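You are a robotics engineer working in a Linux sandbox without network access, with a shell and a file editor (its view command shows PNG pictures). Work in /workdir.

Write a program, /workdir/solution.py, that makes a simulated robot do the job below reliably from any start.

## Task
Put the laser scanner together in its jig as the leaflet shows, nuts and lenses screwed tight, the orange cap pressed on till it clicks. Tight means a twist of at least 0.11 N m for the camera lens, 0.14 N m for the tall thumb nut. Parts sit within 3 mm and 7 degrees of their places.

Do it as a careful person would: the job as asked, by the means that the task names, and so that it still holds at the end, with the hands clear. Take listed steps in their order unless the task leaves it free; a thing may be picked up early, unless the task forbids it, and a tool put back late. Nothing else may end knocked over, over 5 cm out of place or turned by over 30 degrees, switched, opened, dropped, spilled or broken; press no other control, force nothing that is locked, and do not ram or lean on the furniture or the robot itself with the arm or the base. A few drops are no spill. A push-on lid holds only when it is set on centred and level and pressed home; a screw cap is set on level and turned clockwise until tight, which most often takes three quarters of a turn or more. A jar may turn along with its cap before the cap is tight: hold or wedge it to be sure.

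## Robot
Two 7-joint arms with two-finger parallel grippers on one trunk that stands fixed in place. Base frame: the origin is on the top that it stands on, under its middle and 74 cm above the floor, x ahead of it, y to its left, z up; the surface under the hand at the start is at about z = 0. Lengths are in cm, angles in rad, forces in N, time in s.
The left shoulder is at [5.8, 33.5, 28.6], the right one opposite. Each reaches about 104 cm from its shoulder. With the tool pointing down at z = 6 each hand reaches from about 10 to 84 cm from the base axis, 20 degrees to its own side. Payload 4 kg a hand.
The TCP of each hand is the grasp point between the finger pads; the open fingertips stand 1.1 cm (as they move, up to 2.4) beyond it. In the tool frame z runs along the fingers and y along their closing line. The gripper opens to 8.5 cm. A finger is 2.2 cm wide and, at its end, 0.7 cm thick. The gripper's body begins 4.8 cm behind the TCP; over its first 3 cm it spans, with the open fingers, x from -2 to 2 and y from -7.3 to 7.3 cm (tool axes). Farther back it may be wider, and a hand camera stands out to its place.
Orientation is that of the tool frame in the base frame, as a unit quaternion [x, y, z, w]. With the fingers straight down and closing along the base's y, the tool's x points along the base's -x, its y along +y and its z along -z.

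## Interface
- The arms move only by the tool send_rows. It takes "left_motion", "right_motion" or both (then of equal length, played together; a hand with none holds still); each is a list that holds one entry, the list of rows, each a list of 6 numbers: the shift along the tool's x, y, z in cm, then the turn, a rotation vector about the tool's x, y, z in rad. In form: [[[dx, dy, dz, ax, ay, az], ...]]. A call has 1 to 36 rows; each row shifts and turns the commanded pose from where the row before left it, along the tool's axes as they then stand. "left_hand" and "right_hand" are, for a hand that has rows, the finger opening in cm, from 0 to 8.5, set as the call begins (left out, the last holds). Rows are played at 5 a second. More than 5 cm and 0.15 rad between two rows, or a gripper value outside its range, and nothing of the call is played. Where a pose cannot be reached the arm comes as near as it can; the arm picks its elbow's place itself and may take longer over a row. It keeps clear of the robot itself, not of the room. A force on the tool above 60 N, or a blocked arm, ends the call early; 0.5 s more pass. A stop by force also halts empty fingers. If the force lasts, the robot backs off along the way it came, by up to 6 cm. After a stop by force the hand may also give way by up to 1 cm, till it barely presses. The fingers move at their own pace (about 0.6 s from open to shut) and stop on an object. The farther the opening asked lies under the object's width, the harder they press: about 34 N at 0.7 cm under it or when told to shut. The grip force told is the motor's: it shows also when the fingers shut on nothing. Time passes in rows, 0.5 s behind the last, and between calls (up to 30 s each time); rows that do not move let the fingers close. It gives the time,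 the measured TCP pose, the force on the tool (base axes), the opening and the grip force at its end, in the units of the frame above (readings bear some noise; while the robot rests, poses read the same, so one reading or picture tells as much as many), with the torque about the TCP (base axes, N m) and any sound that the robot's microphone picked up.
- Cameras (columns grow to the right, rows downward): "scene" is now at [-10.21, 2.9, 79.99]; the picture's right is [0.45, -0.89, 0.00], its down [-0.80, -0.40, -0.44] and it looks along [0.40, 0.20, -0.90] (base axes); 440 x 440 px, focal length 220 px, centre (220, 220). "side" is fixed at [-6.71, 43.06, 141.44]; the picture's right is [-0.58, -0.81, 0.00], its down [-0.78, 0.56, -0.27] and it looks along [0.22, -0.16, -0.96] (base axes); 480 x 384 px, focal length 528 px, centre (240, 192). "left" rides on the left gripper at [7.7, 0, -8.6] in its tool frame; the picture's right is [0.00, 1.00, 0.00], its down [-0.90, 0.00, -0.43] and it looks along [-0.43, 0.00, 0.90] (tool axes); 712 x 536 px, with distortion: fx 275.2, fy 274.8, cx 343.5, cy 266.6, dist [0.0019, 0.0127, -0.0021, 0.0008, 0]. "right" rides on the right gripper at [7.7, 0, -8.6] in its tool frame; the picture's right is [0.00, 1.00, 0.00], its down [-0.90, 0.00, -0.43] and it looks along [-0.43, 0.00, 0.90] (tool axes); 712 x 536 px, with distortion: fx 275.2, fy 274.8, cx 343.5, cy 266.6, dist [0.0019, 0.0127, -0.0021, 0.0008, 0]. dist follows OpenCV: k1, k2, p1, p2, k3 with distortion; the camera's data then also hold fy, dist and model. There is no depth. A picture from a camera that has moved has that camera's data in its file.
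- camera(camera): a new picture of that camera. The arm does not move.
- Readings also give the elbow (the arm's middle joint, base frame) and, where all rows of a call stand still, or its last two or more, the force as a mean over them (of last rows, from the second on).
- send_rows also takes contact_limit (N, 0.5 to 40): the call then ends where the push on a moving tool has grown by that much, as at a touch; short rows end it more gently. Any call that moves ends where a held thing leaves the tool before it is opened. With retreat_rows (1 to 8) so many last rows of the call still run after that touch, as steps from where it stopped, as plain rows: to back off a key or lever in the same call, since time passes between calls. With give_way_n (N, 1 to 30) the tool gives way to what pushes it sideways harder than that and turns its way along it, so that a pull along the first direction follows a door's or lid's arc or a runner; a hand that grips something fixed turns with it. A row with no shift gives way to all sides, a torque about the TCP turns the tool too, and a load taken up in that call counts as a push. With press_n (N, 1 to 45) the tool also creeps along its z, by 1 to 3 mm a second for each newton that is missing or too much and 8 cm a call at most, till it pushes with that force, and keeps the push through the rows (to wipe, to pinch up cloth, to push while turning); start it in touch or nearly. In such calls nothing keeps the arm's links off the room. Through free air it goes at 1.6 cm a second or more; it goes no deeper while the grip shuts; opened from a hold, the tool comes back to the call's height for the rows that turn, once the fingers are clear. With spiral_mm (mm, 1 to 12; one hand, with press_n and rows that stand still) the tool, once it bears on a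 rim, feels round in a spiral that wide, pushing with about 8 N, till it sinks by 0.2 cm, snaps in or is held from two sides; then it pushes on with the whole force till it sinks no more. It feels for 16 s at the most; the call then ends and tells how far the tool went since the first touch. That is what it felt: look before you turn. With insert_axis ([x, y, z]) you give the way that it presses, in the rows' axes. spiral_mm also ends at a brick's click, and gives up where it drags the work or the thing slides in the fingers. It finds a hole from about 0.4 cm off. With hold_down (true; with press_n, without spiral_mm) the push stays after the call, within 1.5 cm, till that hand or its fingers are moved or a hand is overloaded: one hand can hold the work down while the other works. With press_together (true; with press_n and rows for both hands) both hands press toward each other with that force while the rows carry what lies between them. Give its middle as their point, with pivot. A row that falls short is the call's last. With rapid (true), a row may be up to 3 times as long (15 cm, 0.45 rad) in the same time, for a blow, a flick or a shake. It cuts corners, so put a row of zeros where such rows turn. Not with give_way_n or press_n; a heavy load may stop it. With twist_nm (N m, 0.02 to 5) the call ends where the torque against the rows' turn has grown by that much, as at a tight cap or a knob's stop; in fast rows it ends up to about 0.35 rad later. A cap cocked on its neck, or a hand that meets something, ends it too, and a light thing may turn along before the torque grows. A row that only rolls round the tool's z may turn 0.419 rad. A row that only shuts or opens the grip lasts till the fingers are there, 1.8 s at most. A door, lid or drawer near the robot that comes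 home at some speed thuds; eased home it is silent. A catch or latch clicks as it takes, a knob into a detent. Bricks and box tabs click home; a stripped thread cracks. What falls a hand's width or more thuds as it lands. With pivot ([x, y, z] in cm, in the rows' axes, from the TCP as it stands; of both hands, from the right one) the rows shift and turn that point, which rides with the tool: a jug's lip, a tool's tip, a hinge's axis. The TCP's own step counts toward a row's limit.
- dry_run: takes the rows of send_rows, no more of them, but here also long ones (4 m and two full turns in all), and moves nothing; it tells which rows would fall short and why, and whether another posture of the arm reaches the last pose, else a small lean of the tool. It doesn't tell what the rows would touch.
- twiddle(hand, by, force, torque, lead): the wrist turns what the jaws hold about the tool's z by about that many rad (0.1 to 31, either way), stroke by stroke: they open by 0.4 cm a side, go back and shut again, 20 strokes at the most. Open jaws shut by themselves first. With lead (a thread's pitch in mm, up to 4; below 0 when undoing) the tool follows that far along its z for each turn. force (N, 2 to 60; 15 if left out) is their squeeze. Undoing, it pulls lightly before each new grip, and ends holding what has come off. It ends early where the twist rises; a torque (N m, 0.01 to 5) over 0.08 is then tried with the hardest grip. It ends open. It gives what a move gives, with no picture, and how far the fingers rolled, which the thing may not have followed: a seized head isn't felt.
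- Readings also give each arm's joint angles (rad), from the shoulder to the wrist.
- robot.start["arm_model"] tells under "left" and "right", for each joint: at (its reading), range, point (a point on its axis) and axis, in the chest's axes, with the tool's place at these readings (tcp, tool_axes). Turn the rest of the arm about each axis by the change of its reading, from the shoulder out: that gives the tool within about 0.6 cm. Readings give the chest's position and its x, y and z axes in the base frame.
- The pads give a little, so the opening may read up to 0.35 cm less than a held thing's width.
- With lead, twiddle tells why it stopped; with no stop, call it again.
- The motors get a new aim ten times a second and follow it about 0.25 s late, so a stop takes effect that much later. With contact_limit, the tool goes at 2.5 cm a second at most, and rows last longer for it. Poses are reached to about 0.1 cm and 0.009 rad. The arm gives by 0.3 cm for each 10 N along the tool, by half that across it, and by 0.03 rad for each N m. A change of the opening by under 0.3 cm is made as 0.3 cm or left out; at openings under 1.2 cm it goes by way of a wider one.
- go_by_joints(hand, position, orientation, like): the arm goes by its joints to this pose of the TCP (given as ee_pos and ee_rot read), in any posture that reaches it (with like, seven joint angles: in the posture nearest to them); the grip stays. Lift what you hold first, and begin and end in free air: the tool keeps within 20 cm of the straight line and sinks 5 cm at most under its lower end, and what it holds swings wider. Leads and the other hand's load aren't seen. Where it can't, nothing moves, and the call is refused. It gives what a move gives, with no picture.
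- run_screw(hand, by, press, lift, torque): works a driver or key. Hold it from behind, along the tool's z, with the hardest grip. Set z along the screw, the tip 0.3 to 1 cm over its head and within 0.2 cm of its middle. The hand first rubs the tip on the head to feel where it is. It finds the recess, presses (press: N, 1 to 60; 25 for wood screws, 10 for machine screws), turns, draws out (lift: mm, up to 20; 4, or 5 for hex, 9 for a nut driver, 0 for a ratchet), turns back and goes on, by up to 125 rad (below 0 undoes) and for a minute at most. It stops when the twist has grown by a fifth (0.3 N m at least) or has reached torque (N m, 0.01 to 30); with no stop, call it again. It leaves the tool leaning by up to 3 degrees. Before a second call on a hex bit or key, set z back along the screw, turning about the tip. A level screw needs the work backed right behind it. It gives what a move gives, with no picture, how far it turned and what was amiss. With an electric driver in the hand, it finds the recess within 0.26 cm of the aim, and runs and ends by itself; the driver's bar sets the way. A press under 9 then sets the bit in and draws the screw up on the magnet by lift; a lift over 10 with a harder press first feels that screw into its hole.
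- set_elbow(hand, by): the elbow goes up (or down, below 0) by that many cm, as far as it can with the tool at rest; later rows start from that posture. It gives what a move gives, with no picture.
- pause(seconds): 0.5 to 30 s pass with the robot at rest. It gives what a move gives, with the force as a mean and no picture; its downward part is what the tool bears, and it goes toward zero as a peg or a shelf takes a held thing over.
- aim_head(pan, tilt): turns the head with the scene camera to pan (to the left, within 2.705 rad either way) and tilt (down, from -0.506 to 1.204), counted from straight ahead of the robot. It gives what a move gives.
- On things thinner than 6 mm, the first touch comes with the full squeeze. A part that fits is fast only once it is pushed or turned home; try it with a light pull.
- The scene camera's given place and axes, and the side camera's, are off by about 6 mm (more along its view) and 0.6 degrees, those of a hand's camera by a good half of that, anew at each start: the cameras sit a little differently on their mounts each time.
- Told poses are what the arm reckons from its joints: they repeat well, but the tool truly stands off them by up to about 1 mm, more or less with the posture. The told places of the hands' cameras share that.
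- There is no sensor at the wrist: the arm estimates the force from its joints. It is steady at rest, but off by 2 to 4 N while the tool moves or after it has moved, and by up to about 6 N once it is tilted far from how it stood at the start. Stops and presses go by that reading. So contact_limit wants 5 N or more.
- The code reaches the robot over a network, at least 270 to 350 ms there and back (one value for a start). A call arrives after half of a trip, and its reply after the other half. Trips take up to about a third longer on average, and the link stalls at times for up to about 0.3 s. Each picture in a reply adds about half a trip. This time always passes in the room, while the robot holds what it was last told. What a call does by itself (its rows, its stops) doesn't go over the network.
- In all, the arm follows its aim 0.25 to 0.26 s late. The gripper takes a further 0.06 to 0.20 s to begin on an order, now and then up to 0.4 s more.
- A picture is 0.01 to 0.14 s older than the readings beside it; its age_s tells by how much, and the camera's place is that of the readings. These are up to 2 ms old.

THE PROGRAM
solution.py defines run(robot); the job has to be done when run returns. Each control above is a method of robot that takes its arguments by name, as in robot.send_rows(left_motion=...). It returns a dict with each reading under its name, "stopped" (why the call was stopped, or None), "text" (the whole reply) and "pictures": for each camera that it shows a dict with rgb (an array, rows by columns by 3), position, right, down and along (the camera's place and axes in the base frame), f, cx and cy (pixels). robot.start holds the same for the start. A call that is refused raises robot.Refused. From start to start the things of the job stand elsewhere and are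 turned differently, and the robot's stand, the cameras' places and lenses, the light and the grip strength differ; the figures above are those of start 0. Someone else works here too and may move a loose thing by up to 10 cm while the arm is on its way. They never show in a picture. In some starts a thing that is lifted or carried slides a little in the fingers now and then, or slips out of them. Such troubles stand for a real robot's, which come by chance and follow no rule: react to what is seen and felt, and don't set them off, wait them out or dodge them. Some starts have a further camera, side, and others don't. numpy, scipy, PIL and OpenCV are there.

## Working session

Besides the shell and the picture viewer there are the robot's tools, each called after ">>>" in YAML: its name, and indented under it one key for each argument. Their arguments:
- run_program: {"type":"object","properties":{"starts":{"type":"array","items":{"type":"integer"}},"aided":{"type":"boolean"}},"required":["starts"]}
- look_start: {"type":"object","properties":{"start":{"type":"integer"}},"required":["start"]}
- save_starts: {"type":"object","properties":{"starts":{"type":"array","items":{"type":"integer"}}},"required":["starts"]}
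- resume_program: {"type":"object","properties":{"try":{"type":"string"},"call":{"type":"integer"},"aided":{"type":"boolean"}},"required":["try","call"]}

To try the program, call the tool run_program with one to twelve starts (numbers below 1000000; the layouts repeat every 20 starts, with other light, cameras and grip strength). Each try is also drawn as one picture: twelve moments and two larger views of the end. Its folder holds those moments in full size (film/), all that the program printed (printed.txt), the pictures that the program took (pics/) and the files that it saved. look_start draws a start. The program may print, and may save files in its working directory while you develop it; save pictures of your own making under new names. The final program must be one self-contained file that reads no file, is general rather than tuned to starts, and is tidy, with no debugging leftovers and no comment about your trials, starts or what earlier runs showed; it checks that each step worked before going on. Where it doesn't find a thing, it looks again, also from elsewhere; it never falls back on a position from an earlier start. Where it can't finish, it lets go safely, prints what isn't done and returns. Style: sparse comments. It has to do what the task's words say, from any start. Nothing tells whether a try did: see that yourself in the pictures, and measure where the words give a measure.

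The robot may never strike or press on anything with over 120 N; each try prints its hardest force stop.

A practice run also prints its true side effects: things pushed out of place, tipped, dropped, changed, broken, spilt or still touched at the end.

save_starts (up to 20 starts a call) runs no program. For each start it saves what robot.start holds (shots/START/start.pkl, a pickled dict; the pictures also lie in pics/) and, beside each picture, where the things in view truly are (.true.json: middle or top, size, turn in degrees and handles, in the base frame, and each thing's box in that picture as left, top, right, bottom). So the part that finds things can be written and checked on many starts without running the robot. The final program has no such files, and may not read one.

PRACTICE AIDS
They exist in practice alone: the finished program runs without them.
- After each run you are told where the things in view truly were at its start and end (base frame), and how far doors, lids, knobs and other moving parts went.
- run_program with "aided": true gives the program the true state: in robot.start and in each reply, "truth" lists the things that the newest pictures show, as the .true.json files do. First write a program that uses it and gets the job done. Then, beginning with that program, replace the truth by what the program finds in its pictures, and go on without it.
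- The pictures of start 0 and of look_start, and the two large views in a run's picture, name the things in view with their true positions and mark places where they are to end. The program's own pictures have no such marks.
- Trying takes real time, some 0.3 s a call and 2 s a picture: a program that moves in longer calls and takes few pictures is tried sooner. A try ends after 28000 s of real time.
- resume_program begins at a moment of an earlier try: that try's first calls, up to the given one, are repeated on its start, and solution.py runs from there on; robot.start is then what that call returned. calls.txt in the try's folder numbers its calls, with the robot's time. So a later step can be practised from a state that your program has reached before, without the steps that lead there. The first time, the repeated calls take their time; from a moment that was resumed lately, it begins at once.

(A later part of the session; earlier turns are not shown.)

View /workdir/v/scenes0.png

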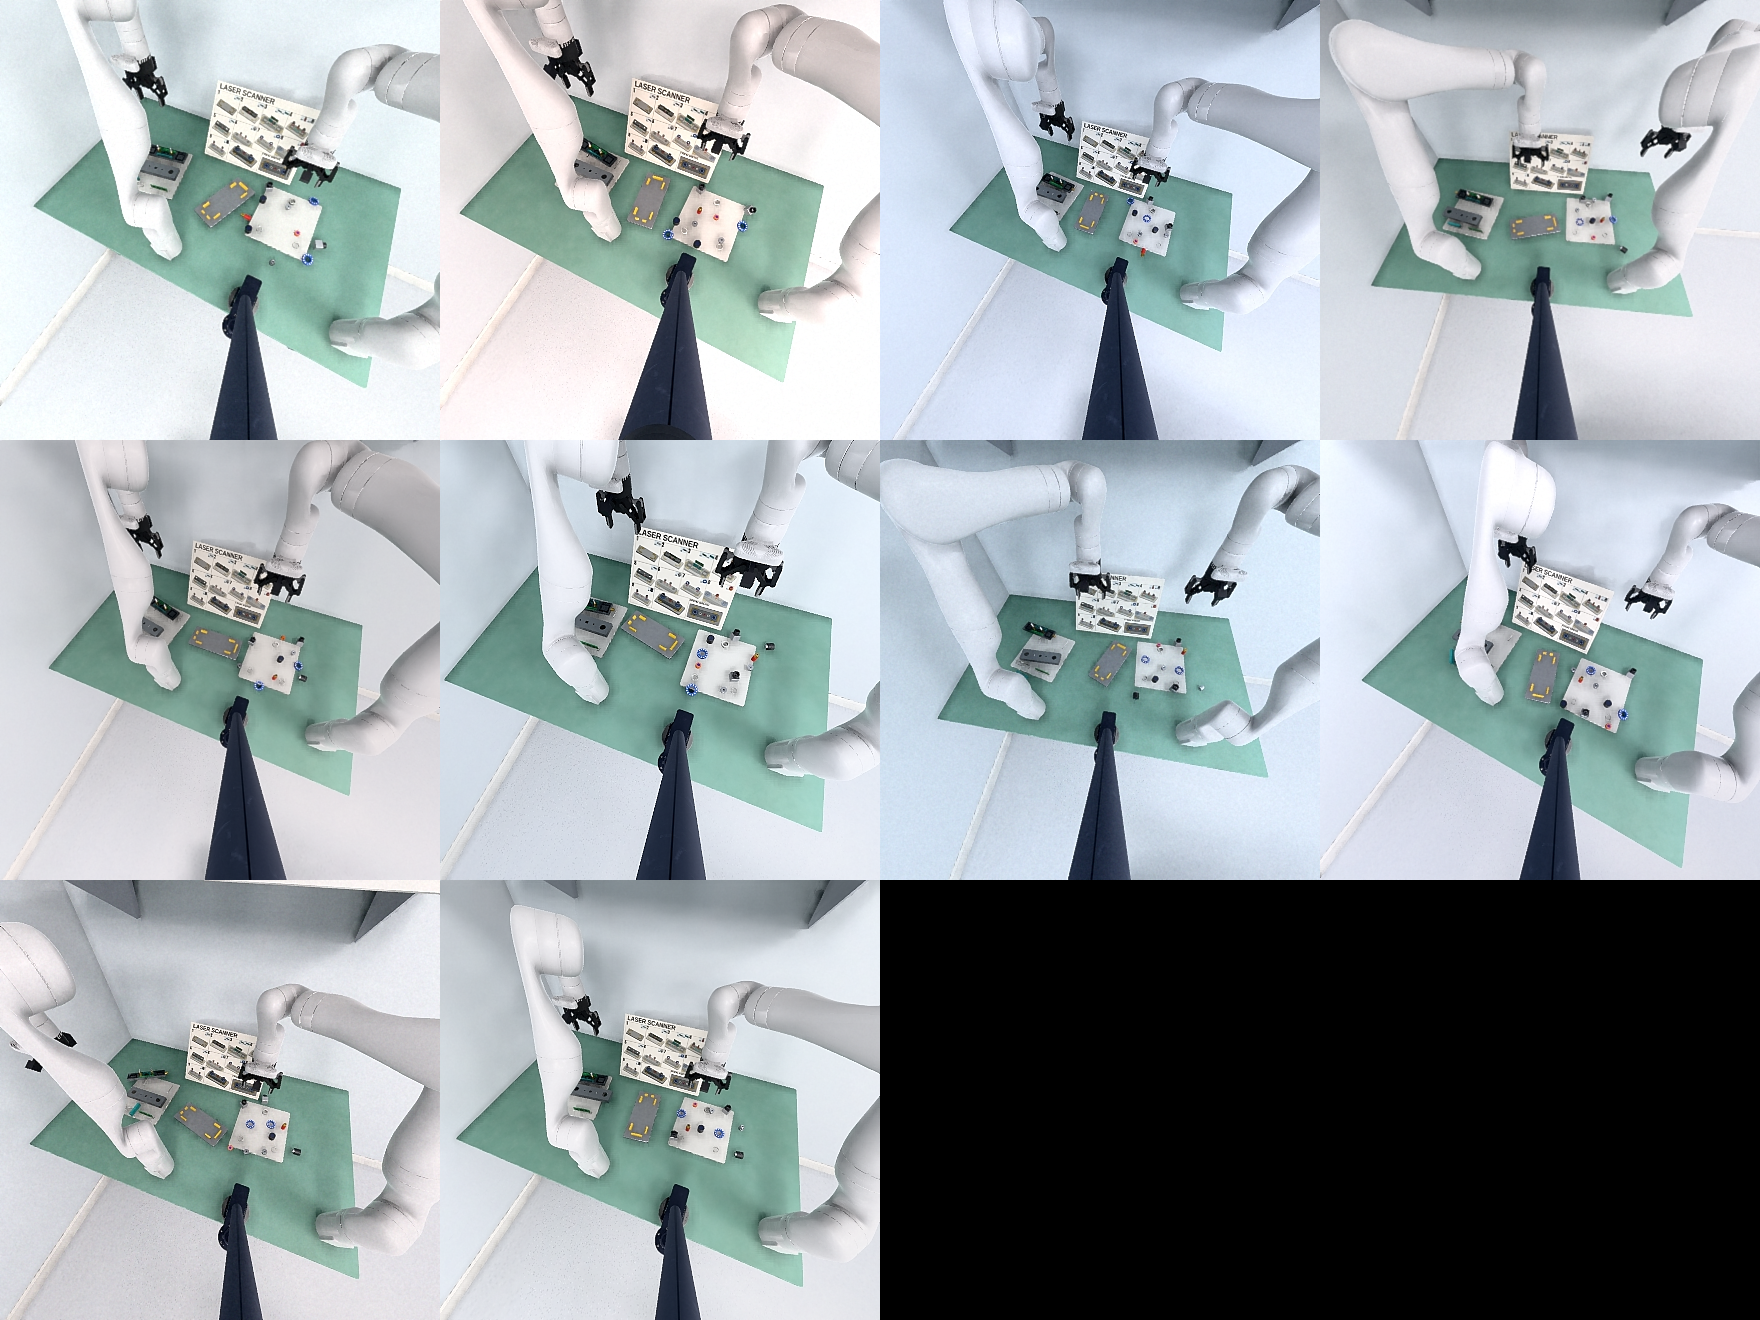

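```bash
cd /workdir; sed -n 120,400p all_truth.txt | awk '{ $NF=""; print}' | sed -E 's/\] \[[0-9., ]+$/]/' | cut -c1-110
```

```text
START 7 [47.0, 39.98, 32.0] [53.71, -8.8, 24.47] [0.454, 1.073] ['scene', 'right', 'left', 'side']
assembly jig [23.4, 17.3, 1.2] -166.0 0 [0.0, 2.4]
back shell [35.2, 59.8, 3.7] -70.0 7 [-0.2, 7.6]
flat battery [12.3, 59.3, 1.8] 32.0 12 [0.0, 3.7]
circuit card [16.4, 43.5, 2.1] -90.0 0 [0.8, 3.3]
front cover [23.7, 55.8, 1.9] 91.0 0 [0.8, 3.0]
laser module [27.8, 1.3, 2.9] -8.0 0 [0.8, 5.0]
camera module [14.9, -5.3, 2.9] -80.0 0 [0.8, 5.0]
lamp ring [34.6, -1.2, 1.3] -114.0 0 [0.8, 1.7]
camera module [41.0, -17.8, 2.5] 80.0 20 [0.0, 4.9]
lamp ring [21.7, -19.3, 1.1] 44.0 20 [-0.3, 2.6]
camera lens [14.4, 3.9, 2.5] 154.0 0 [0.8, 4.1]
tall thumb nut [31.1, 6.0, 1.2] -159.0 0 [0.0, 2.3]
camera lens [22.5, -12.2, 2.5] 21.0 0 [0.8, 4.1]
tall thumb nut [28.0, -5.4, 2.0] -129.0 0 [0.8, 3.1]
laser window cap [14.4, -15.3, 1.5] -91.0 0 [0.8, 2.2]
laser scanner leaflet [52.7, 24.2, 13.3] -92.0 0 [0.0, 26.5]
START 8 [19.27, 65.41, 32.46] [37.37, 4.42, 27.07] [0.337, 0.97] ['scene', 'right', 'left', 'side'] [-0.02, 0.
assembly jig [29.5, 25.8, 1.2] -109.0 0 [0.0, 2.4]
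back shell [47.8, 64.9, 3.8] 122.0 16 [-0.1, 7.6]
flat battery [25.4, 58.6, 2.1] -3.0 0 [0.8, 3.3]
circuit card [24.7, 52.2, 2.1] -92.0 0 [0.8, 3.3]
front cover [33.8, 57.4, 1.9] -92.0 0 [0.8, 3.0]
laser module [39.7, -11.7, 2.9] -68.0 0 [0.8, 5.0]
camera module [45.8, 9.0, 2.9] 47.0 0 [0.8, 5.0]
lamp ring [36.5, 3.2, 1.3] 76.0 0 [0.8, 1.7]
camera module [53.0, -0.3, 1.5] 9.0 90 [0.0, 3.0]
lamp ring [39.6, -6.0, 1.3] -117.0 0 [0.8, 1.7]
camera lens [32.8, -7.4, 2.5] 47.0 0 [0.8, 4.1]
tall thumb nut [22.7, 1.6, 1.2] 141.0 0 [0.0, 2.3]
camera lens [30.0, -18.7, 1.4] -177.0 90 [-0.4, 3.1]
tall thumb nut [24.9, -5.6, 2.0] 84.0 0 [0.8, 3.1]
laser window cap [22.5, 8.7, 1.1] 17.0 26 [-0.1, 2.3]
optics parts board [36.4, -2.0, 1.0] -90.0 0 [0.0, 2.0]
START 9 [48.66, 55.68, 27.19] [37.55, 2.47, 25.18] [0.351, 0.965] ['scene', 'right', 'left', 'side']
assembly jig [32.7, 24.6, 1.2] -173.0 0 [0.0, 2.4]
back shell [42.1, 59.9, 4.1] -81.0 0 [1.6, 6.6]
flat battery [26.6, 65.8, 2.1] 43.0 0 [0.8, 3.3]
circuit card [24.7, 51.4, 2.1] -81.0 0 [0.8, 3.3]
front cover [34.7, 52.7, 1.9] -83.0 0 [0.8, 3.0]
laser module [32.6, 3.9, 2.9] -132.0 0 [0.8, 5.0]
camera module [27.2, 8.5, 2.9] 99.0 0 [0.8, 5.0]
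lamp ring [39.4, 8.7, 1.3] 26.0 0 [0.8, 1.7]
camera module [47.9, -10.4, 2.9] 151.0 0 [0.8, 5.0]
lamp ring [35.5, -9.4, 1.3] -123.0 0 [0.8, 1.7]
camera lens [28.7, -18.4, 1.4] 8.0 90 [-0.4, 3.3]
tall thumb nut [44.8, -3.9, 2.0] -63.0 4 [0.7, 3.3]
camera lens [34.0, -1.4, 2.5] -53.0 0 [0.8, 4.1]
tall thumb nut [41.8, -18.2, 1.2] -68.0 180 [0.0, 2.3]
laser window cap [46.0, 4.0, 1.5] 53.0 0 [0.8, 2.2]
optics parts board [36.4, -2.0, 1.0] -90.0 0 [0.0, 2.0]
START 10 [45.6, 6.15, 25.32] [49.01, -37.83, 28.65] [0.058, 1.189] ['scene', 'right', 'left', 'side']
assembly jig [28.4, 8.9, 1.2] -5.0 0 [0.0, 2.4]
back shell [42.7, 37.4, 4.0] 82.0 8 [0.0, 8.0]
flat battery [16.0, 34.8, 0.5] 91.0 90 [0.0, 1.0]
circuit card [21.4, 23.5, 2.1] -90.0 0 [0.8, 3.3]
front cover [31.6, 36.8, 1.9] 90.0 0 [0.8, 3.0]
laser module [16.1, -18.5, 0.9] 91.0 90 [-0.2, 2.0]
camera module [14.7, -26.6, 1.5] 90.0 90 [0.0, 3.0]
lamp ring [33.1, -15.2, 1.3] -13.0 0 [0.8, 1.7]
camera module [26.6, -16.0, 2.9] -45.0 0 [0.8, 5.0]
lamp ring [25.9, -26.1, 1.3] 128.0 0 [0.8, 1.7]
camera lens [43.8, -20.6, 2.5] 104.0 0 [0.8, 4.1]
tall thumb nut [43.6, -15.6, 2.0] -171.0 0 [0.8, 3.1]
camera lens [47.4, -27.4, 1.4] 92.0 90 [-0.4, 3.1]
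tall thumb nut [38.7, -23.4, 2.0] 27.0 0 [0.8, 3.1]
laser window cap [26.7, -39.6, 1.2] -65.0 33 [-0.2, 2.5]
laser scanner leaflet [57.2, 2.7, 13.3] -90.0 0 [0.0, 26.5]
START 11 [53.6, 9.02, 26.4] [47.15, -27.07, 27.21] [0.124, 1.201] ['scene', 'right', 'left', 'side'] [-0.01, -
assembly jig [27.8, 4.0, 1.2] -10.0 0 [0.0, 2.4]
back shell [41.3, 32.9, 3.9] 94.0 4 [0.7, 7.1]
flat battery [18.5, 40.6, 2.1] -153.0 0 [0.8, 3.3]
circuit card [20.7, 23.9, 2.1] -89.0 0 [0.8, 3.3]
front cover [26.6, 26.9, 1.9] 96.0 0 [0.8, 3.0]
laser module [24.6, -12.8, 0.9] -175.0 90 [-0.2, 2.0]
camera module [43.1, -14.0, 2.6] -49.0 22 [-0.1, 5.4]
lamp ring [42.5, -39.0, 1.2] -113.0 22 [-0.3, 2.7]
camera module [34.2, -34.5, 2.9] 135.0 0 [0.8, 5.0]
lamp ring [41.1, -21.8, 1.3] 75.0 0 [0.8, 1.7]
camera lens [20.1, -24.3, 2.5] -101.0 0 [0.8, 4.1]
tall thumb nut [39.9, -32.5, 2.0] 170.0 0 [0.8, 3.1]
camera lens [28.1, -22.2, 2.5] -108.0 0 [0.8, 4.1]
tall thumb nut [28.5, -31.6, 2.0] 121.0 0 [0.8, 3.1]
laser window cap [28.4, -41.9, 0.7] 18.0 180 [0.0, 1.4]
laser scanner leaflet [57.6, 1.7, 13.3] -89.0 0 [0.0, 26.5]
START 12 [42.07, 46.49, 29.35] [37.57, 1.92, 29.93] [0.522, 1.0] ['scene', 'right', 'left', 'side'] [-0.02, 0.
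assembly jig [29.4, 27.0, 1.2] 35.0 0 [0.0, 2.4]
back shell [44.4, 60.2, 3.5] -89.0 25 [0.0, 7.1]
flat battery [17.1, 64.2, 0.5] -91.0 90 [0.0, 1.0]
circuit card [21.7, 48.3, 2.1] -89.0 0 [0.8, 3.3]
front cover [30.6, 54.0, 1.9] -89.0 0 [0.8, 3.0]
laser module [21.0, 12.1, 0.9] -1.0 90 [-0.2, 2.0]
camera module [36.4, -2.0, 2.9] 114.0 0 [0.8, 5.0]
lamp ring [33.7, 7.9, 1.3] -48.0 0 [0.8, 1.7]
camera module [27.7, 5.1, 2.9] -13.0 0 [0.8, 5.0]
lamp ring [28.8, -13.7, 1.3] -180.0 0 [0.8, 1.7]
camera lens [13.8, -11.0, 1.4] -92.0 90 [-0.4, 3.1]
tall thumb nut [28.9, -6.8, 2.0] -13.0 0 [0.8, 3.1]
camera lens [40.4, -11.0, 2.5] -177.0 0 [0.8, 4.1]
tall thumb nut [41.1, 14.4, 1.1] -70.0 90 [-0.3, 2.4]
laser window cap [19.9, -4.3, 1.5] 178.0 0 [0.8, 2.2]
optics parts board [31.4, -2.0, 1.0] -90.0 0 [0.0, 2.0]
START 13 [53.65, 8.81, 26.05] [46.54, -28.07, 28.05] [0.258, 1.201] ['scene', 'right', 'left', 'side'] [0.02, 
assembly jig [26.5, 2.1, 1.2] 174.0 0 [0.0, 2.4]
back shell [34.2, 33.7, 4.1] -93.0 0 [1.6, 6.6]
flat battery [25.0, 27.2, 2.1] 53.0 0 [0.8, 3.3]
circuit card [15.4, 29.0, 2.1] -93.0 0 [0.8, 3.3]
front cover [23.5, 43.9, 1.9] -78.0 0 [0.8, 3.0]
laser module [32.5, -30.2, 2.9] 129.0 0 [0.8, 5.0]
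camera module [37.4, -17.9, 2.9] -76.0 0 [0.8, 5.0]
lamp ring [38.6, -26.8, 1.3] 55.0 0 [0.8, 1.7]
camera module [15.2, -23.0, 2.9] -10.0 0 [0.8, 5.0]
lamp ring [22.6, -20.8, 1.3] 140.0 0 [0.8, 1.7]
camera lens [29.7, -16.4, 2.5] -175.0 0 [0.8, 4.1]
tall thumb nut [26.8, -9.0, 1.2] 113.0 0 [0.0, 2.3]
camera lens [23.3, -27.0, 2.5] 161.0 0 [0.8, 4.1]
tall thumb nut [8.5, -12.2, 1.2] -144.0 180 [0.0, 2.3]
laser window cap [35.6, -12.5, 1.5] -6.0 0 [0.8, 2.2]
laser scanner leaflet [52.7, 5.9, 13.3] -88.0 0 [0.0, 26.5]
START 14 [45.15, 8.59, 30.36] [36.7, -27.69, 33.82] [0.161, 1.056] ['scene', 'right', 'left', 'side'] [-0.01, 
assembly jig [31.1, 10.8, 1.2] -165.0 0 [0.0, 2.4]
back shell [44.0, 35.2, 4.1] -90.0 0 [1.6, 6.6]
flat battery [22.7, 43.6, 2.1] -114.0 0 [0.8, 3.3]
circuit card [25.5, 29.5, 2.1] -90.0 0 [0.8, 3.3]
front cover [32.0, 45.3, 1.9] 107.0 0 [0.8, 3.0]
laser module [46.1, -16.5, 2.9] 178.0 0 [0.8, 5.0]
camera module [41.1, -35.6, 2.4] 74.0 18 [0.0, 4.9]
lamp ring [39.5, -9.7, 1.3] 174.0 0 [0.8, 1.7]
camera module [33.4, -20.5, 2.9] -65.0 0 [0.8, 5.0]
lamp ring [36.3, -30.0, 1.3] 26.0 0 [0.8, 1.7]
camera lens [51.1, -27.6, 1.4] -99.0 90 [-0.6, 3.3]
tall thumb nut [23.4, -25.7, 2.0] -90.0 0 [0.8, 3.1]
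camera lens [22.9, -31.2, 2.5] -167.0 0 [0.8, 4.1]
tall thumb nut [47.2, -4.2, 1.2] -24.0 180 [0.0, 2.3]
laser window cap [29.6, -25.4, 1.5] 102.0 0 [0.8, 2.2]
laser scanner leaflet [62.3, 11.6, 13.3] -92.0 0 [0.0, 26.5]
START 15 [46.24, 28.53, 32.7] [37.15, -5.94, 33.79] [0.326, 1.037] ['scene', 'right', 'left', 'side'] [0.0, -0
assembly jig [35.6, 19.1, 1.2] 31.0 0 [0.0, 2.4]
back shell [47.9, 53.3, 4.0] 54.0 11 [0.0, 8.0]
flat battery [29.2, 55.7, 2.1] 69.0 0 [0.8, 3.3]
circuit card [24.5, 43.0, 2.1] -96.0 0 [0.8, 3.3]
front cover [34.0, 47.4, 1.9] -96.0 0 [0.8, 3.0]
laser module [52.4, -16.1, 0.9] 90.0 90 [-0.2, 2.0]
camera module [42.2, -16.3, 2.9] -114.0 0 [0.8, 5.0]
lamp ring [35.7, -2.8, 1.3] -131.0 0 [0.8, 1.7]
camera module [33.4, -17.6, 2.9] -94.0 0 [0.8, 5.0]
lamp ring [22.9, -20.2, 1.1] -161.0 18 [-0.2, 2.4]
camera lens [24.7, -0.6, 2.5] -44.0 0 [0.8, 4.1]
tall thumb nut [30.7, -23.5, 2.0] -89.0 0 [0.8, 3.1]
camera lens [27.4, -10.0, 2.5] -88.0 0 [0.8, 4.1]
tall thumb nut [53.4, -19.7, 1.1] 89.0 90 [-0.3, 2.4]
laser window cap [46.4, -24.9, 1.1] -105.0 26 [-0.1, 2.3]
laser scanner leaflet [62.3, 18.2, 13.3] -92.0 0 [0.0, 26.5]
START 16 [43.31, 15.59, 25.95] [47.03, -27.21, 34.01] [0.257, 1.07] ['scene', 'right', 'left', 'side'] [-0.01,
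assembly jig [31.9, 12.3, 1.2] -37.0 0 [0.0, 2.4]
back shell [43.5, 48.5, 3.6] -71.0 18 [0.0, 7.3]
flat battery [15.2, 45.9, 0.5] -64.0 90 [0.0, 1.0]
circuit card [21.1, 33.5, 2.1] -89.0 0 [0.8, 3.3]
front cover [30.0, 39.1, 1.9] -89.0 0 [0.8, 3.0]
laser module [23.8, -29.2, 2.9] 157.0 0 [0.8, 5.0]
camera module [19.3, -28.5, 2.9] -9.0 0 [0.8, 5.0]
lamp ring [17.9, -22.4, 1.2] -165.0 22 [-0.2, 2.6]
camera module [40.7, -6.2, 2.9] 128.0 0 [0.8, 5.0]
lamp ring [30.5, -22.5, 1.3] -101.0 0 [0.8, 1.7]
camera lens [26.1, -10.8, 2.5] 140.0 0 [0.8, 4.1]
tall thumb nut [32.2, -4.2, 1.2] -170.0 0 [0.0, 2.3]
camera lens [36.3, -16.5, 2.5] -50.0 0 [0.8, 4.1]
tall thumb nut [23.5, -21.1, 2.0] 117.0 0 [0.8, 3.1]
laser window cap [16.9, -9.0, 1.0] 75.0 90 [-0.5, 2.5]
laser scanner leaflet [57.7, 10.8, 13.3] -90.0 0 [0.0, 26.5]
START 17 [44.06, 13.2, 32.72] [46.31, -28.43, 26.74] [0.08, 1.201] ['scene', 'right', 'left', 'side']
assembly jig [27.2, 6.2, 1.2] -148.0 0 [0.0, 2.4]
back shell [43.1, 33.5, 4.1] -91.0 0 [1.6, 6.6]
flat battery [24.8, 39.8, 2.1] -91.0 0 [0.8, 3.3]
circuit card [24.5, 28.3, 2.1] -91.0 0 [0.8, 3.3]
front cover [33.6, 33.5, 1.9] -91.0 0 [0.8, 3.0]
laser module [23.9, -27.3, 2.9] 151.0 0 [0.8, 5.0]
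camera module [35.8, -25.1, 2.9] 166.0 0 [0.8, 5.0]
lamp ring [36.0, -12.7, 1.3] 159.0 0 [0.8, 1.7]
camera module [32.4, -31.4, 2.9] -162.0 0 [0.8, 5.0]
lamp ring [43.2, -30.8, 1.3] 50.0 0 [0.8, 1.7]
camera lens [29.7, -11.9, 2.5] -88.0 0 [0.8, 4.1]
tall thumb nut [25.6, -10.7, 2.0] -178.0 0 [0.8, 3.1]
camera lens [53.7, -21.7, 1.4] -91.0 90 [-0.4, 3.1]
tall thumb nut [46.0, -10.2, 2.0] 139.0 0 [0.8, 3.1]
laser window cap [25.7, -19.1, 1.5] 122.0 0 [0.8, 2.2]
optics parts board [36.4, -22.0, 1.0] -90.0 0 [0.0, 2.0]
START 18 [45.39, 7.22, 24.6] [46.5, -28.14, 33.05] [0.215, 0.908] ['scene', 'right', 'left', 'side']
assembly jig [36.1, 9.0, 1.2] -5.0 0 [0.0, 2.4]
back shell [43.3, 40.4, 4.1] -83.0 0 [1.6, 6.6]
flat battery [24.2, 43.8, 2.1] -83.0 0 [0.8, 3.3]
circuit card [25.8, 32.4, 2.1] -83.0 0 [0.8, 3.3]
front cover [30.5, 44.1, 1.9] -85.0 0 [0.8, 3.0]
laser module [26.4, -12.3, 2.9] -135.0 0 [0.8, 5.0]
camera module [41.6, -30.3, 2.9] 13.0 0 [0.8, 5.0]
lamp ring [37.5, -20.7, 1.3] -113.0 0 [0.8, 1.7]
camera module [26.1, -24.9, 2.9] 167.0 0 [0.8, 5.0]
lamp ring [34.5, -29.7, 1.3] -30.0 0 [0.8, 1.7]
camera lens [24.4, -17.7, 2.5] 137.0 0 [0.8, 4.1]
tall thumb nut [46.9, -29.1, 2.0] -88.0 0 [0.8, 3.1]
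camera lens [23.8, -31.3, 2.5] 113.0 0 [0.8, 4.1]
tall thumb nut [43.3, -9.4, 1.2] -137.0 0 [0.0, 2.3]
laser window cap [37.7, -10.7, 1.1] -1.0 31 [0.0, 2.3]
laser scanner leaflet [63.3, 1.8, 13.3] -91.0 0 [0.0, 26.5]
START 19 [45.65, 5.59, 26.22] [49.61, -46.06, 27.09] [0.169, 1.079] ['scene', 'right', 'left', 'side'] [-0.0, 
assembly jig [29.1, -1.0, 1.2] -170.0 0 [0.0, 2.4]
back shell [44.8, 36.8, 4.1] -90.0 0 [1.6, 6.6]
flat battery [24.4, 46.4, 2.1] 48.0 0 [0.8, 3.3]
circuit card [26.4, 31.1, 2.1] -90.0 0 [0.8, 3.3]
front cover [35.3, 36.6, 1.9] -90.0 0 [0.8, 3.0]
laser module [30.9, -29.0, 2.9] -138.0 0 [0.8, 5.0]
camera module [50.7, -19.3, 2.6] 125.0 18 [-0.1, 5.2]
lamp ring [34.2, -13.2, 1.3] 128.0 0 [0.8, 1.7]
camera module [45.5, -13.7, 2.9] -76.0 0 [0.8, 5.0]
lamp ring [24.5, -30.4, 1.3] -13.0 0 [0.8, 1.7]
camera lens [32.2, -23.8, 2.5] -36.0 0 [0.8, 4.1]
tall thumb nut [17.9, -21.4, 1.1] 10.0 90 [-0.3, 2.4]
camera lens [29.8, -33.6, 2.5] 89.0 0 [0.8, 4.1]
tall thumb nut [40.9, -18.8, 2.0] 148.0 0 [0.8, 3.1]
laser window cap [44.3, -25.9, 1.5] 77.0 0 [0.8, 2.2]
laser scanner leaflet [63.0, 5.6, 13.3] -89.0 0 [0.0, 26.5]
```

View /workdir/v/scenes1.png

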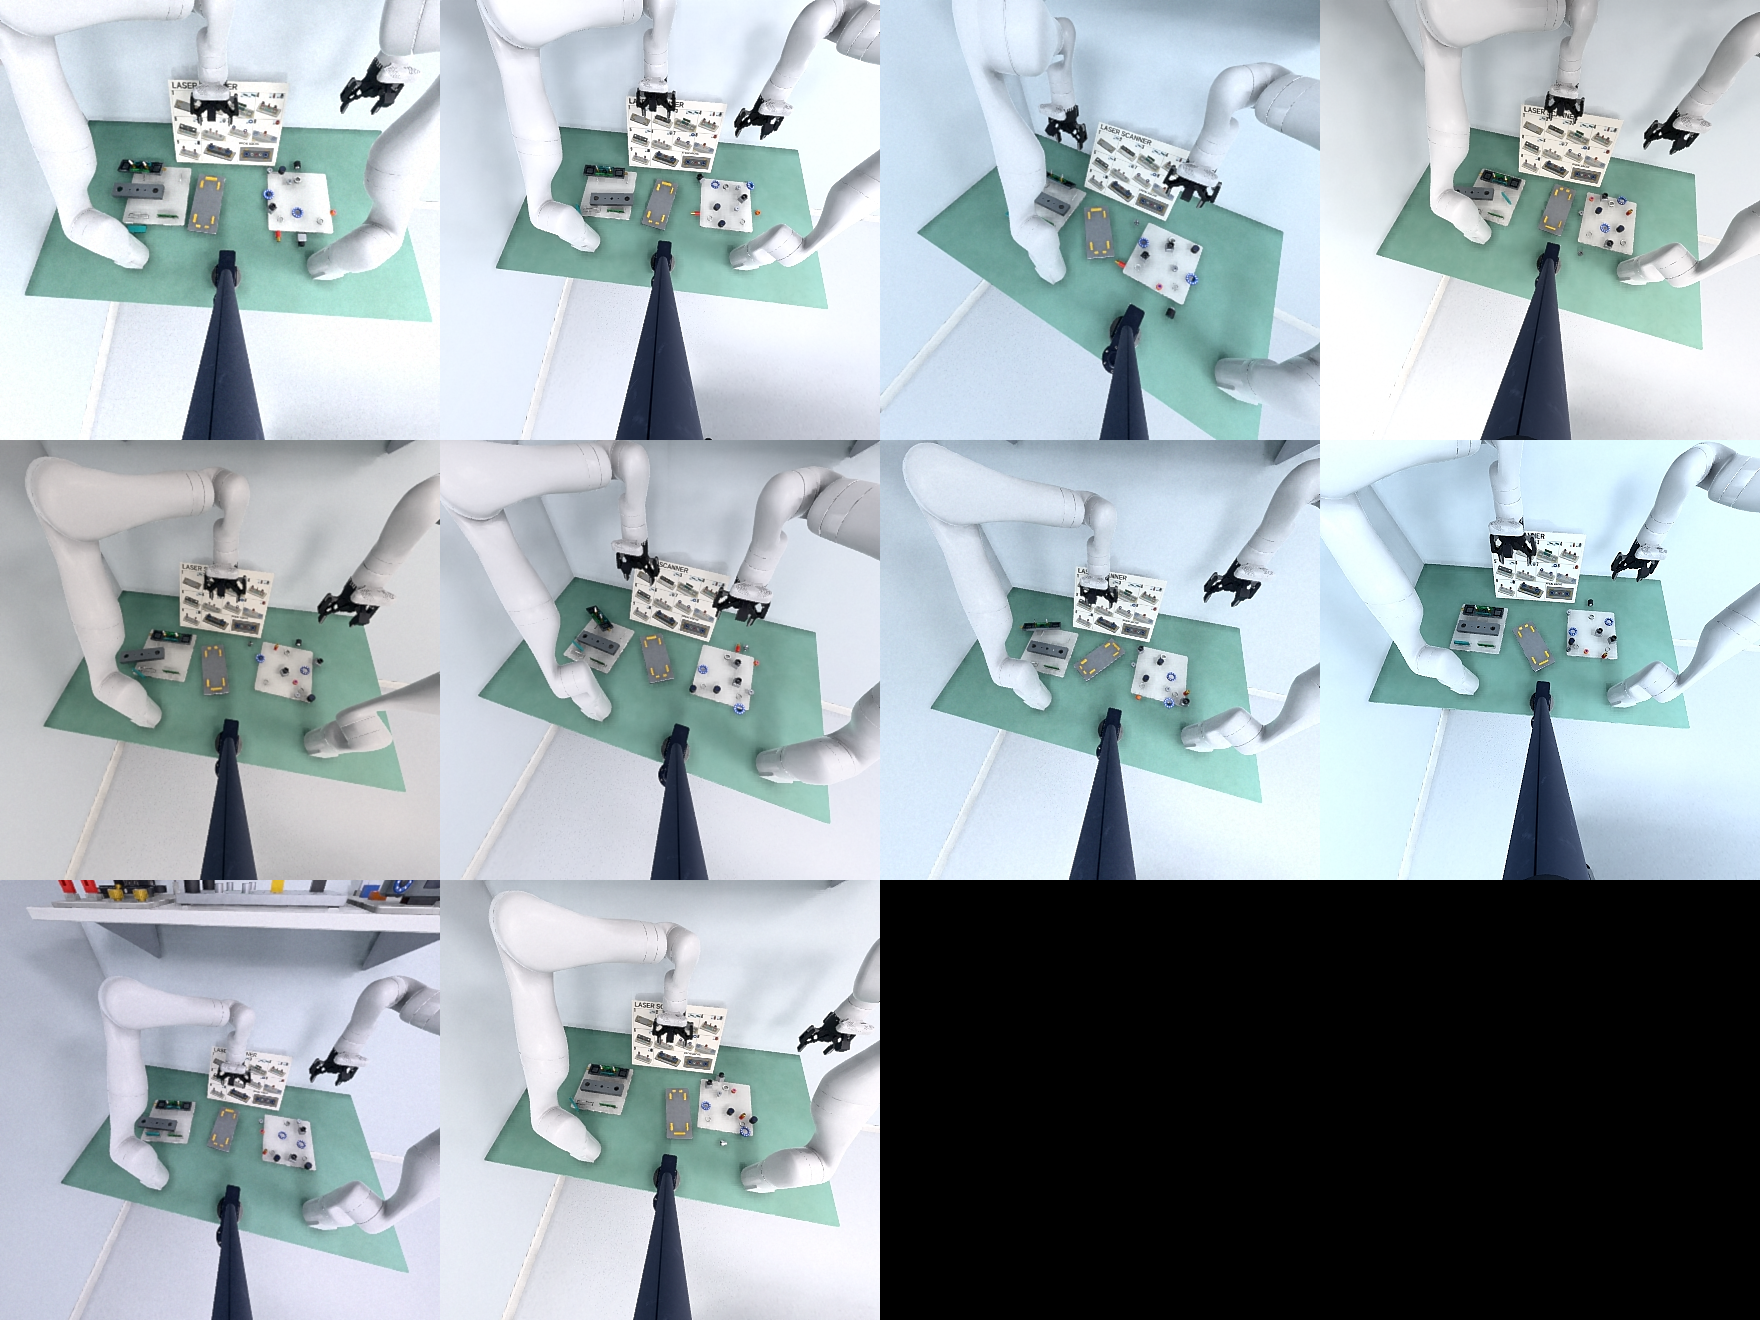

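```bash
cd /workdir
cat > base.py <<'EOF'
import numpy as np, os, sys, time, pickle
from scipy.spatial.transform import Rotation as Rot
CAM_P=np.array([7.7,0,-8.6])
CAM_R=np.array([[0,1,0],[-0.9024,0,-0.4309],[-0.4309,0,0.9024]]).T
def unit(v):
    v=np.asarray(v,float); return v/np.linalg.norm(v)
def down(yaw=0.0):
    return Rot.from_euler('z',yaw).as_matrix()@np.diag([-1.,1,-1])
class Bot:
    def __init__(s,robot):
        s.r=robot; s.last=robot.start
        s.cmd={h:s.pose(h) for h in('left','right')}
    def pose(s,h):
        return np.array(s.last[h+'_ee_pos'],float),Rot.from_quat(s.last[h+'_ee_rot']).as_matrix()
    def rows(s,h,p,R,step=3.0,turn=0.12):
        p0,R0=s.cmd[h]
        rv=Rot.from_matrix(R0.T@R).as_rotvec()
        n=max(1,int(np.ceil(max(np.linalg.norm(p-p0)/step,np.linalg.norm(rv)/turn))))
        out=[];Rc=R0
        for i in range(n):
            out.append([*map(float,Rc.T@(p-p0)/n),*map(float,rv/n)])
            Rc=Rc@Rot.from_rotvec(rv/n).as_matrix()
        return out
    def move(s,h,p,R,width=None,step=3.0,turn=0.12,**kw):
        p=np.asarray(p,float)
        rows=s.rows(h,p,R,step,turn)
        for i in range(0,len(rows),36):
            a={h+'_motion':[rows[i:i+36]]}
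            if width is not None: a[h+'_hand']=width
            s.last=s.r.send_rows(**a,**kw)
            if s.last['stopped']: print('STOP',s.last['stopped'])
        s.cmd[h]=(p,R)
        q,Q=s.pose(h)
        e=np.linalg.norm(q-p); a=np.linalg.norm(Rot.from_matrix(Q.T@R).as_rotvec())
        if e>0.3 or a>0.03 or s.last['stopped']:
            print('miss',h,np.round(q-p,2),round(a,3)); print(s.last['text']); s.cmd[h]=(q,Q)
        return s.last
    def look(s,h,cam_pos,along,imdown):
        along=unit(along); d=unit(np.asarray(imdown)-np.dot(imdown,along)*along)
        C=np.stack([np.cross(d,along),d,along],1)
        R=C@CAM_R.T
        R=Rot.from_matrix(R).as_matrix()
        s.move(h,np.asarray(cam_pos)-R@CAM_P,R)
    def pic(s,h):
        s.last=s.r.camera(camera=h); return s.last['pictures'][h]
EOF
cat > solution.py <<'EOF'
import sys,os
print(os.getcwd(), os.listdir('.'), __file__)
sys.path.insert(0,'/workdir')
from base import *
def run(robot):
    b=Bot(robot)
    print(robot.start['truth'])
    print([m for m in dir(robot) if not m.startswith('_')])
    t=time.time()
    r=b.move('right',[35,-35,30],down())
    print(time.time()-t, r.keys(), r['text'], list(r['pictures']))
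    al=np.array([0.82,0,-0.57])
    b.move('left',[35,13,30],down())
    b.look('left',np.array([63,1.6,13])-al*30,al,[0,0,1]); t=time.time(); b.pic('left'); print(time.time()-t)
    print(b.last['text'])
EOF
```

```text
(no output)
```

>>> run_program:
  starts: [3]
  aided: true

```text
start 3: the program ran to its end; ended at 7 s after 4 calls; force stops 0; side effects: none; picture: runs/002_start3/film.png
truly, at the start (base frame, cm): assembly jig middle [29.9, 6.3, 1.2], turned -75.0 degrees; back shell middle [43.7, 41.6, 3.9], turned -102.0 degrees; flat battery middle [26.2, 46.6, 2.1], turned -99.0 degrees; circuit card middle [24.4, 35.3, 2.1], turned -99.0 degrees; front cover middle [31.7, 44.3, 1.9], turned 78.0 degrees; laser module middle [35.7, -28.3, 2.9], turned -79.0 degrees; camera module middle [47.7, -18.6, 2.9], turned 94.0 degrees; lamp ring middle [34.2, -17.0, 1.3], turned -107.0 degrees; camera module middle [50.8, -33.5, 2.5], turned -114.0 degrees; lamp ring middle [37.3, -34.5, 1.1], turned 92.0 degrees; camera lens middle [34.6, -23.1, 2.5], turned -174.0 degrees; tall thumb nut middle [40.7, -15.5, 2.0], turned 65.0 degrees; camera lens middle [21.1, -37.3, 1.4], turned 144.0 degrees; tall thumb nut middle [48.1, -25.0, 2.0], turned -138.0 degrees; laser window cap middle [25.8, -23.4, 1.5], turned 14.0 degrees; laser scanner leaflet middle [63.0, 1.6, 13.3], turned -90.0 degrees
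truly, at the end (base frame, cm): assembly jig middle [29.9, 6.3, 1.2], turned -75.0 degrees; back shell middle [43.7, 41.6, 3.9], turned -102.0 degrees; flat battery middle [26.2, 46.6, 2.1], turned -99.0 degrees; circuit card middle [24.4, 35.3, 2.1], turned -99.0 degrees; front cover middle [31.7, 44.3, 1.9], turned 78.0 degrees; laser module middle [35.7, -28.3, 2.9], turned -79.0 degrees; camera module middle [47.7, -18.6, 2.9], turned 94.0 degrees; lamp ring middle [34.2, -17.0, 1.3], turned -107.0 degrees; camera module middle [50.8, -33.5, 2.5], turned -114.0 degrees; lamp ring middle [37.3, -34.5, 1.1], turned 92.0 degrees; camera lens middle [34.6, -23.1, 2.5], turned -174.0 degrees; tall thumb nut middle [40.7, -15.5, 2.0], turned 65.0 degrees; camera lens middle [21.1, -37.3, 1.4], turned 144.0 degrees; tall thumb nut middle [48.1, -25.0, 2.0], turned -138.0 degrees; laser window cap middle [25.8, -23.4, 1.5], turned 14.0 degrees; laser scanner leaflet middle [63.0, 1.6, 13.3], turned -90.0 degrees
17.0, 1.3], 'size': [4.2, 4.2, 0.9], 'yaw': -107.0, 'tilt': 0, 'foot_top_z': [0.8, 1.7]}, {'name': 'camera module', 'centre': [50.8, -33.5, 2.5], 'size': [3.0, 3.0, 4.2], 'yaw': -114.0, 'tilt': 21, 'foot_top_z': [0.0, 5.0]}, {'name': 'lamp ring', 'centre': [37.3, -34.5, 1.1], 'size': [4.2, 4.2, 0.9], 'yaw': 92.0, 'tilt': 18, 'foot_top_z': [0.0, 2.2]}, {'name': 'camera lens', 'centre': [34.6, -23.1, 2.5], 'size': [2.8, 2.8, 3.3], 'yaw': -174.0, 'tilt': 0, 'foot_top_z': [0.8, 4.1]}, {'name': 'tall thumb nut', 'centre': [40.7, -15.5, 2.0], 'size': [2.2, 2.2, 2.3], 'yaw': 65.0, 'tilt': 0, 'foot_top_z': [0.8, 3.1]}, {'name': 'camera lens', 'centre': [21.1, -37.3, 1.4], 'size': [2.8, 2.8, 3.3], 'yaw': 144.0, 'tilt': 90, 'foot_top_z': [-0.4, 3.1]}, {'name': 'tall thumb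 nut', 'centre': [48.1, -25.0, 2.0], 'size': [2.2, 2.2, 2.3], 'yaw': -138.0, 'tilt': 0, 'foot_top_z': [0.8, 3.1]}, {'name': 'laser window cap', 'centre': [25.8, -23.4, 1.5], 'size': [2.1, 2.1, 1.4], 'yaw': 14.0, 'tilt': 0, 'foot_top_z': [0.8, 2.2]}, {'name': 'laser scanner leaflet', 'centre': [63.0, 1.6, 13.3], 'size': [42.0, 19.3, 26.5], 'yaw': -90.0, 'tilt': 0, 'foot_top_z': [0.0, 26.5]}]
['Refused', 'start']
1.9046132564544678 dict_keys(['stopped', 'text', 'time_s', 'left_ee_pos', 'left_ee_rot', 'left_contact_force', 'left_wrist_torque', 'left_width', 'left_gripper_force', 'left_joint angles', 'left_elbow', 'right_ee_pos', 'right_ee_rot', 'right_contact_force', 'right_wrist_torque', 'right_width', 'right_gripper_force', 'right_joint angles', 'right_elbow', "right joints allow a turn about the tool's z of", 'chest position', 'chest axes', 'head pan, tilt', 'truth', 'pictures']) time_s: 2.1
left_ee_pos: [45.14, 8.78, 27.81]
left_ee_rot: [-0.001, 1.0, 0.0, -0.001]
left_contact_force: [0.1, 0.0, -0.3]
left_wrist_torque: [-0.01, 0.02, 0.0]
left_width: 8.52
left_gripper_force: 0.2
left_joint angles: [0.236, 0.431, -0.48, 1.454, 0.201, 1.306, 2.409]
left_elbow: [23.01, 29.5, 66.91]
right_ee_pos: [35.03, -34.95, 30.01]
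right_ee_rot: [-0.001, 1.0, -0.001, 0.003]
right_contact_force: [-2.9, 0.1, -1.0]
right_wrist_torque: [0.17, -0.49, 0.03]
right_width: 8.52
right_gripper_force: 0.2
right_joint angles: [1.552, 0.265, 1.953, 1.934, -0.255, 1.311, -2.66]
right_elbow: [7.6, -21.38, 68.99]
right joints allow a turn about the tool's z of: [1.396, -5.934]
chest position: [-0.01, 0.01, 28.56]
chest axes: [[1.0, 0.0, 0.0], [0.0, 1.0, 0.0], [0.0, 0.0, 1.0]]
head pan, tilt: [0.087, 1.068] []
1.982372760772705
taken
```

```bash
cd /workdir; ls -R runs; head -c 600 runs/002_start3/printed.txt; cat runs/002_start3/calls.txt | cut -c1-300
```

```text
runs:
002_start3

runs/002_start3:
calls.txt
film
film.png
pics
printed.txt
solution.py

runs/002_start3/film:
00_0s.png
01_0s.png
02_0s.png
03_7s.png
04_7s.png
05_7s.png
06_7s.png
07_7s.png
08_7s.png
09_7s.png
10_7s.png
11_7s.png

runs/002_start3/pics:
000_left.json
000_left.png
000_right.json
000_right.png
000_scene.json
000_scene.png
000_side.json
000_side.png
005_left.json
005_left.png
/workdir/runs/002_start3 ['.link', 'solution.py', 'printed.txt', 'pics'] solution.py
[{'name': 'assembly jig', 'centre': [29.9, 6.3, 1.2], 'size': [25.0, 11.0, 2.4], 'yaw': -75.0, 'tilt': 0, 'foot_top_z': [0.0, 2.4]}, {'name': 'back shell', 'centre': [43.7, 41.6, 3.9], 'size': [21.4, 5.8, 5.0], 'yaw': -102.0, 'tilt': 3, 'foot_top_z': [0.8, 7.1]}, {'name': 'flat battery', 'centre': [26.2, 46.6, 2.1], 'size': [7.0, 1.0, 2.5], 'yaw': -99.0, 'tilt': 0, 'foot_top_z': [0.8, 3.3]}, {'name': 'circuit card', 'centre': [24.4, 35.3, 2.1], 'size': [7.6, 0.3, 2.5], 'yaw': -99.0, 'tilt': 0, 'foot_top_z': [01 2.1 s send_rows
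2 3.8 s send_rows
3 6.8 s send_rows
4 7.0 s camera
```

View /workdir/runs/002_start3/film.png

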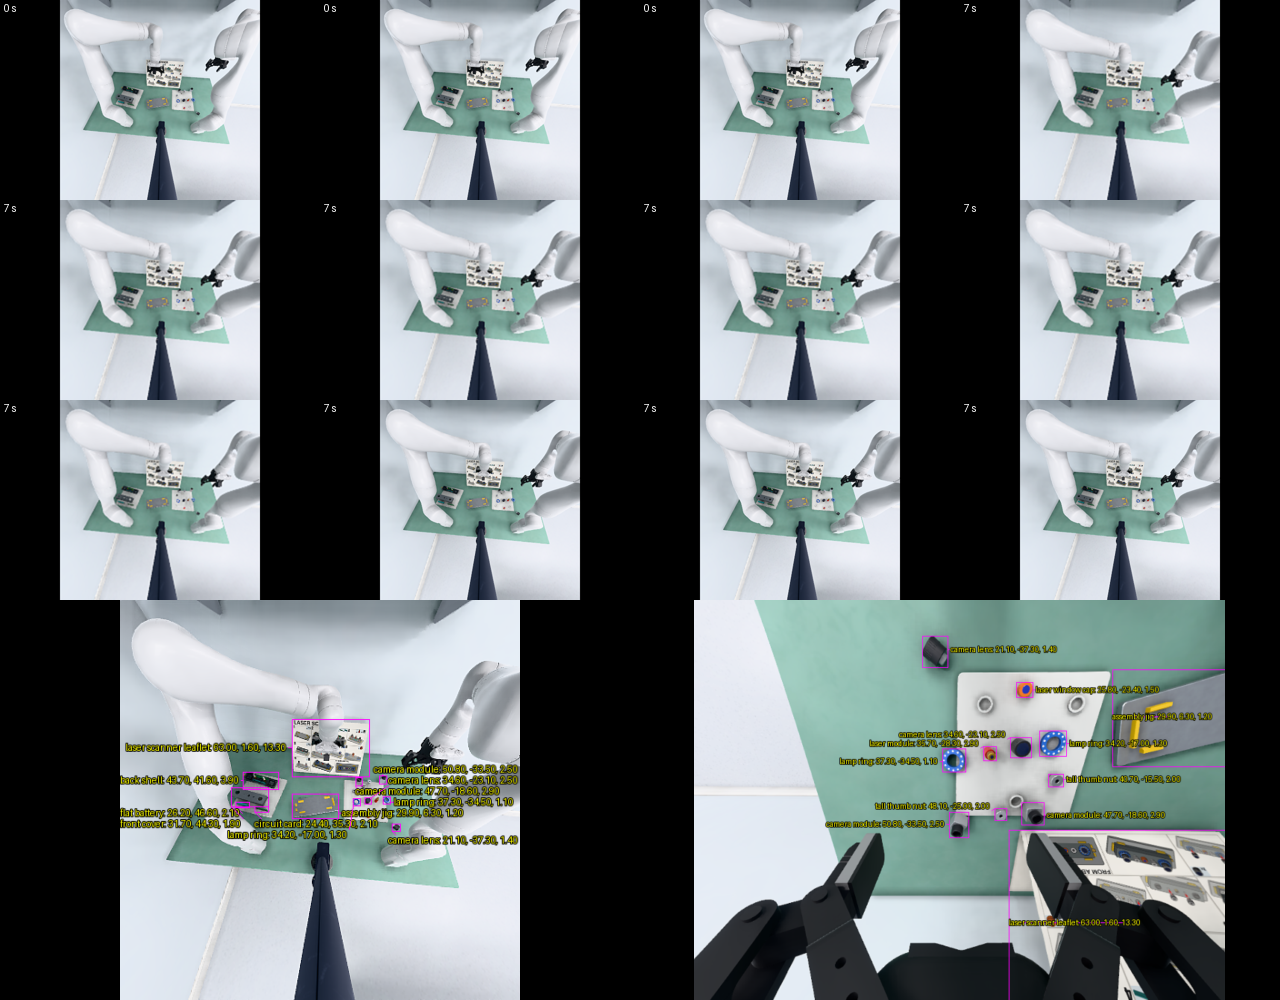

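```bash
cd /workdir; python3 -c "
from PIL import Image
im=Image.open('runs/002_start3/pics/005_left.png').rotate(180); im.resize((1424,1072),Image.LANCZOS).save('v/a.png')"
```

```text
(no output)
```

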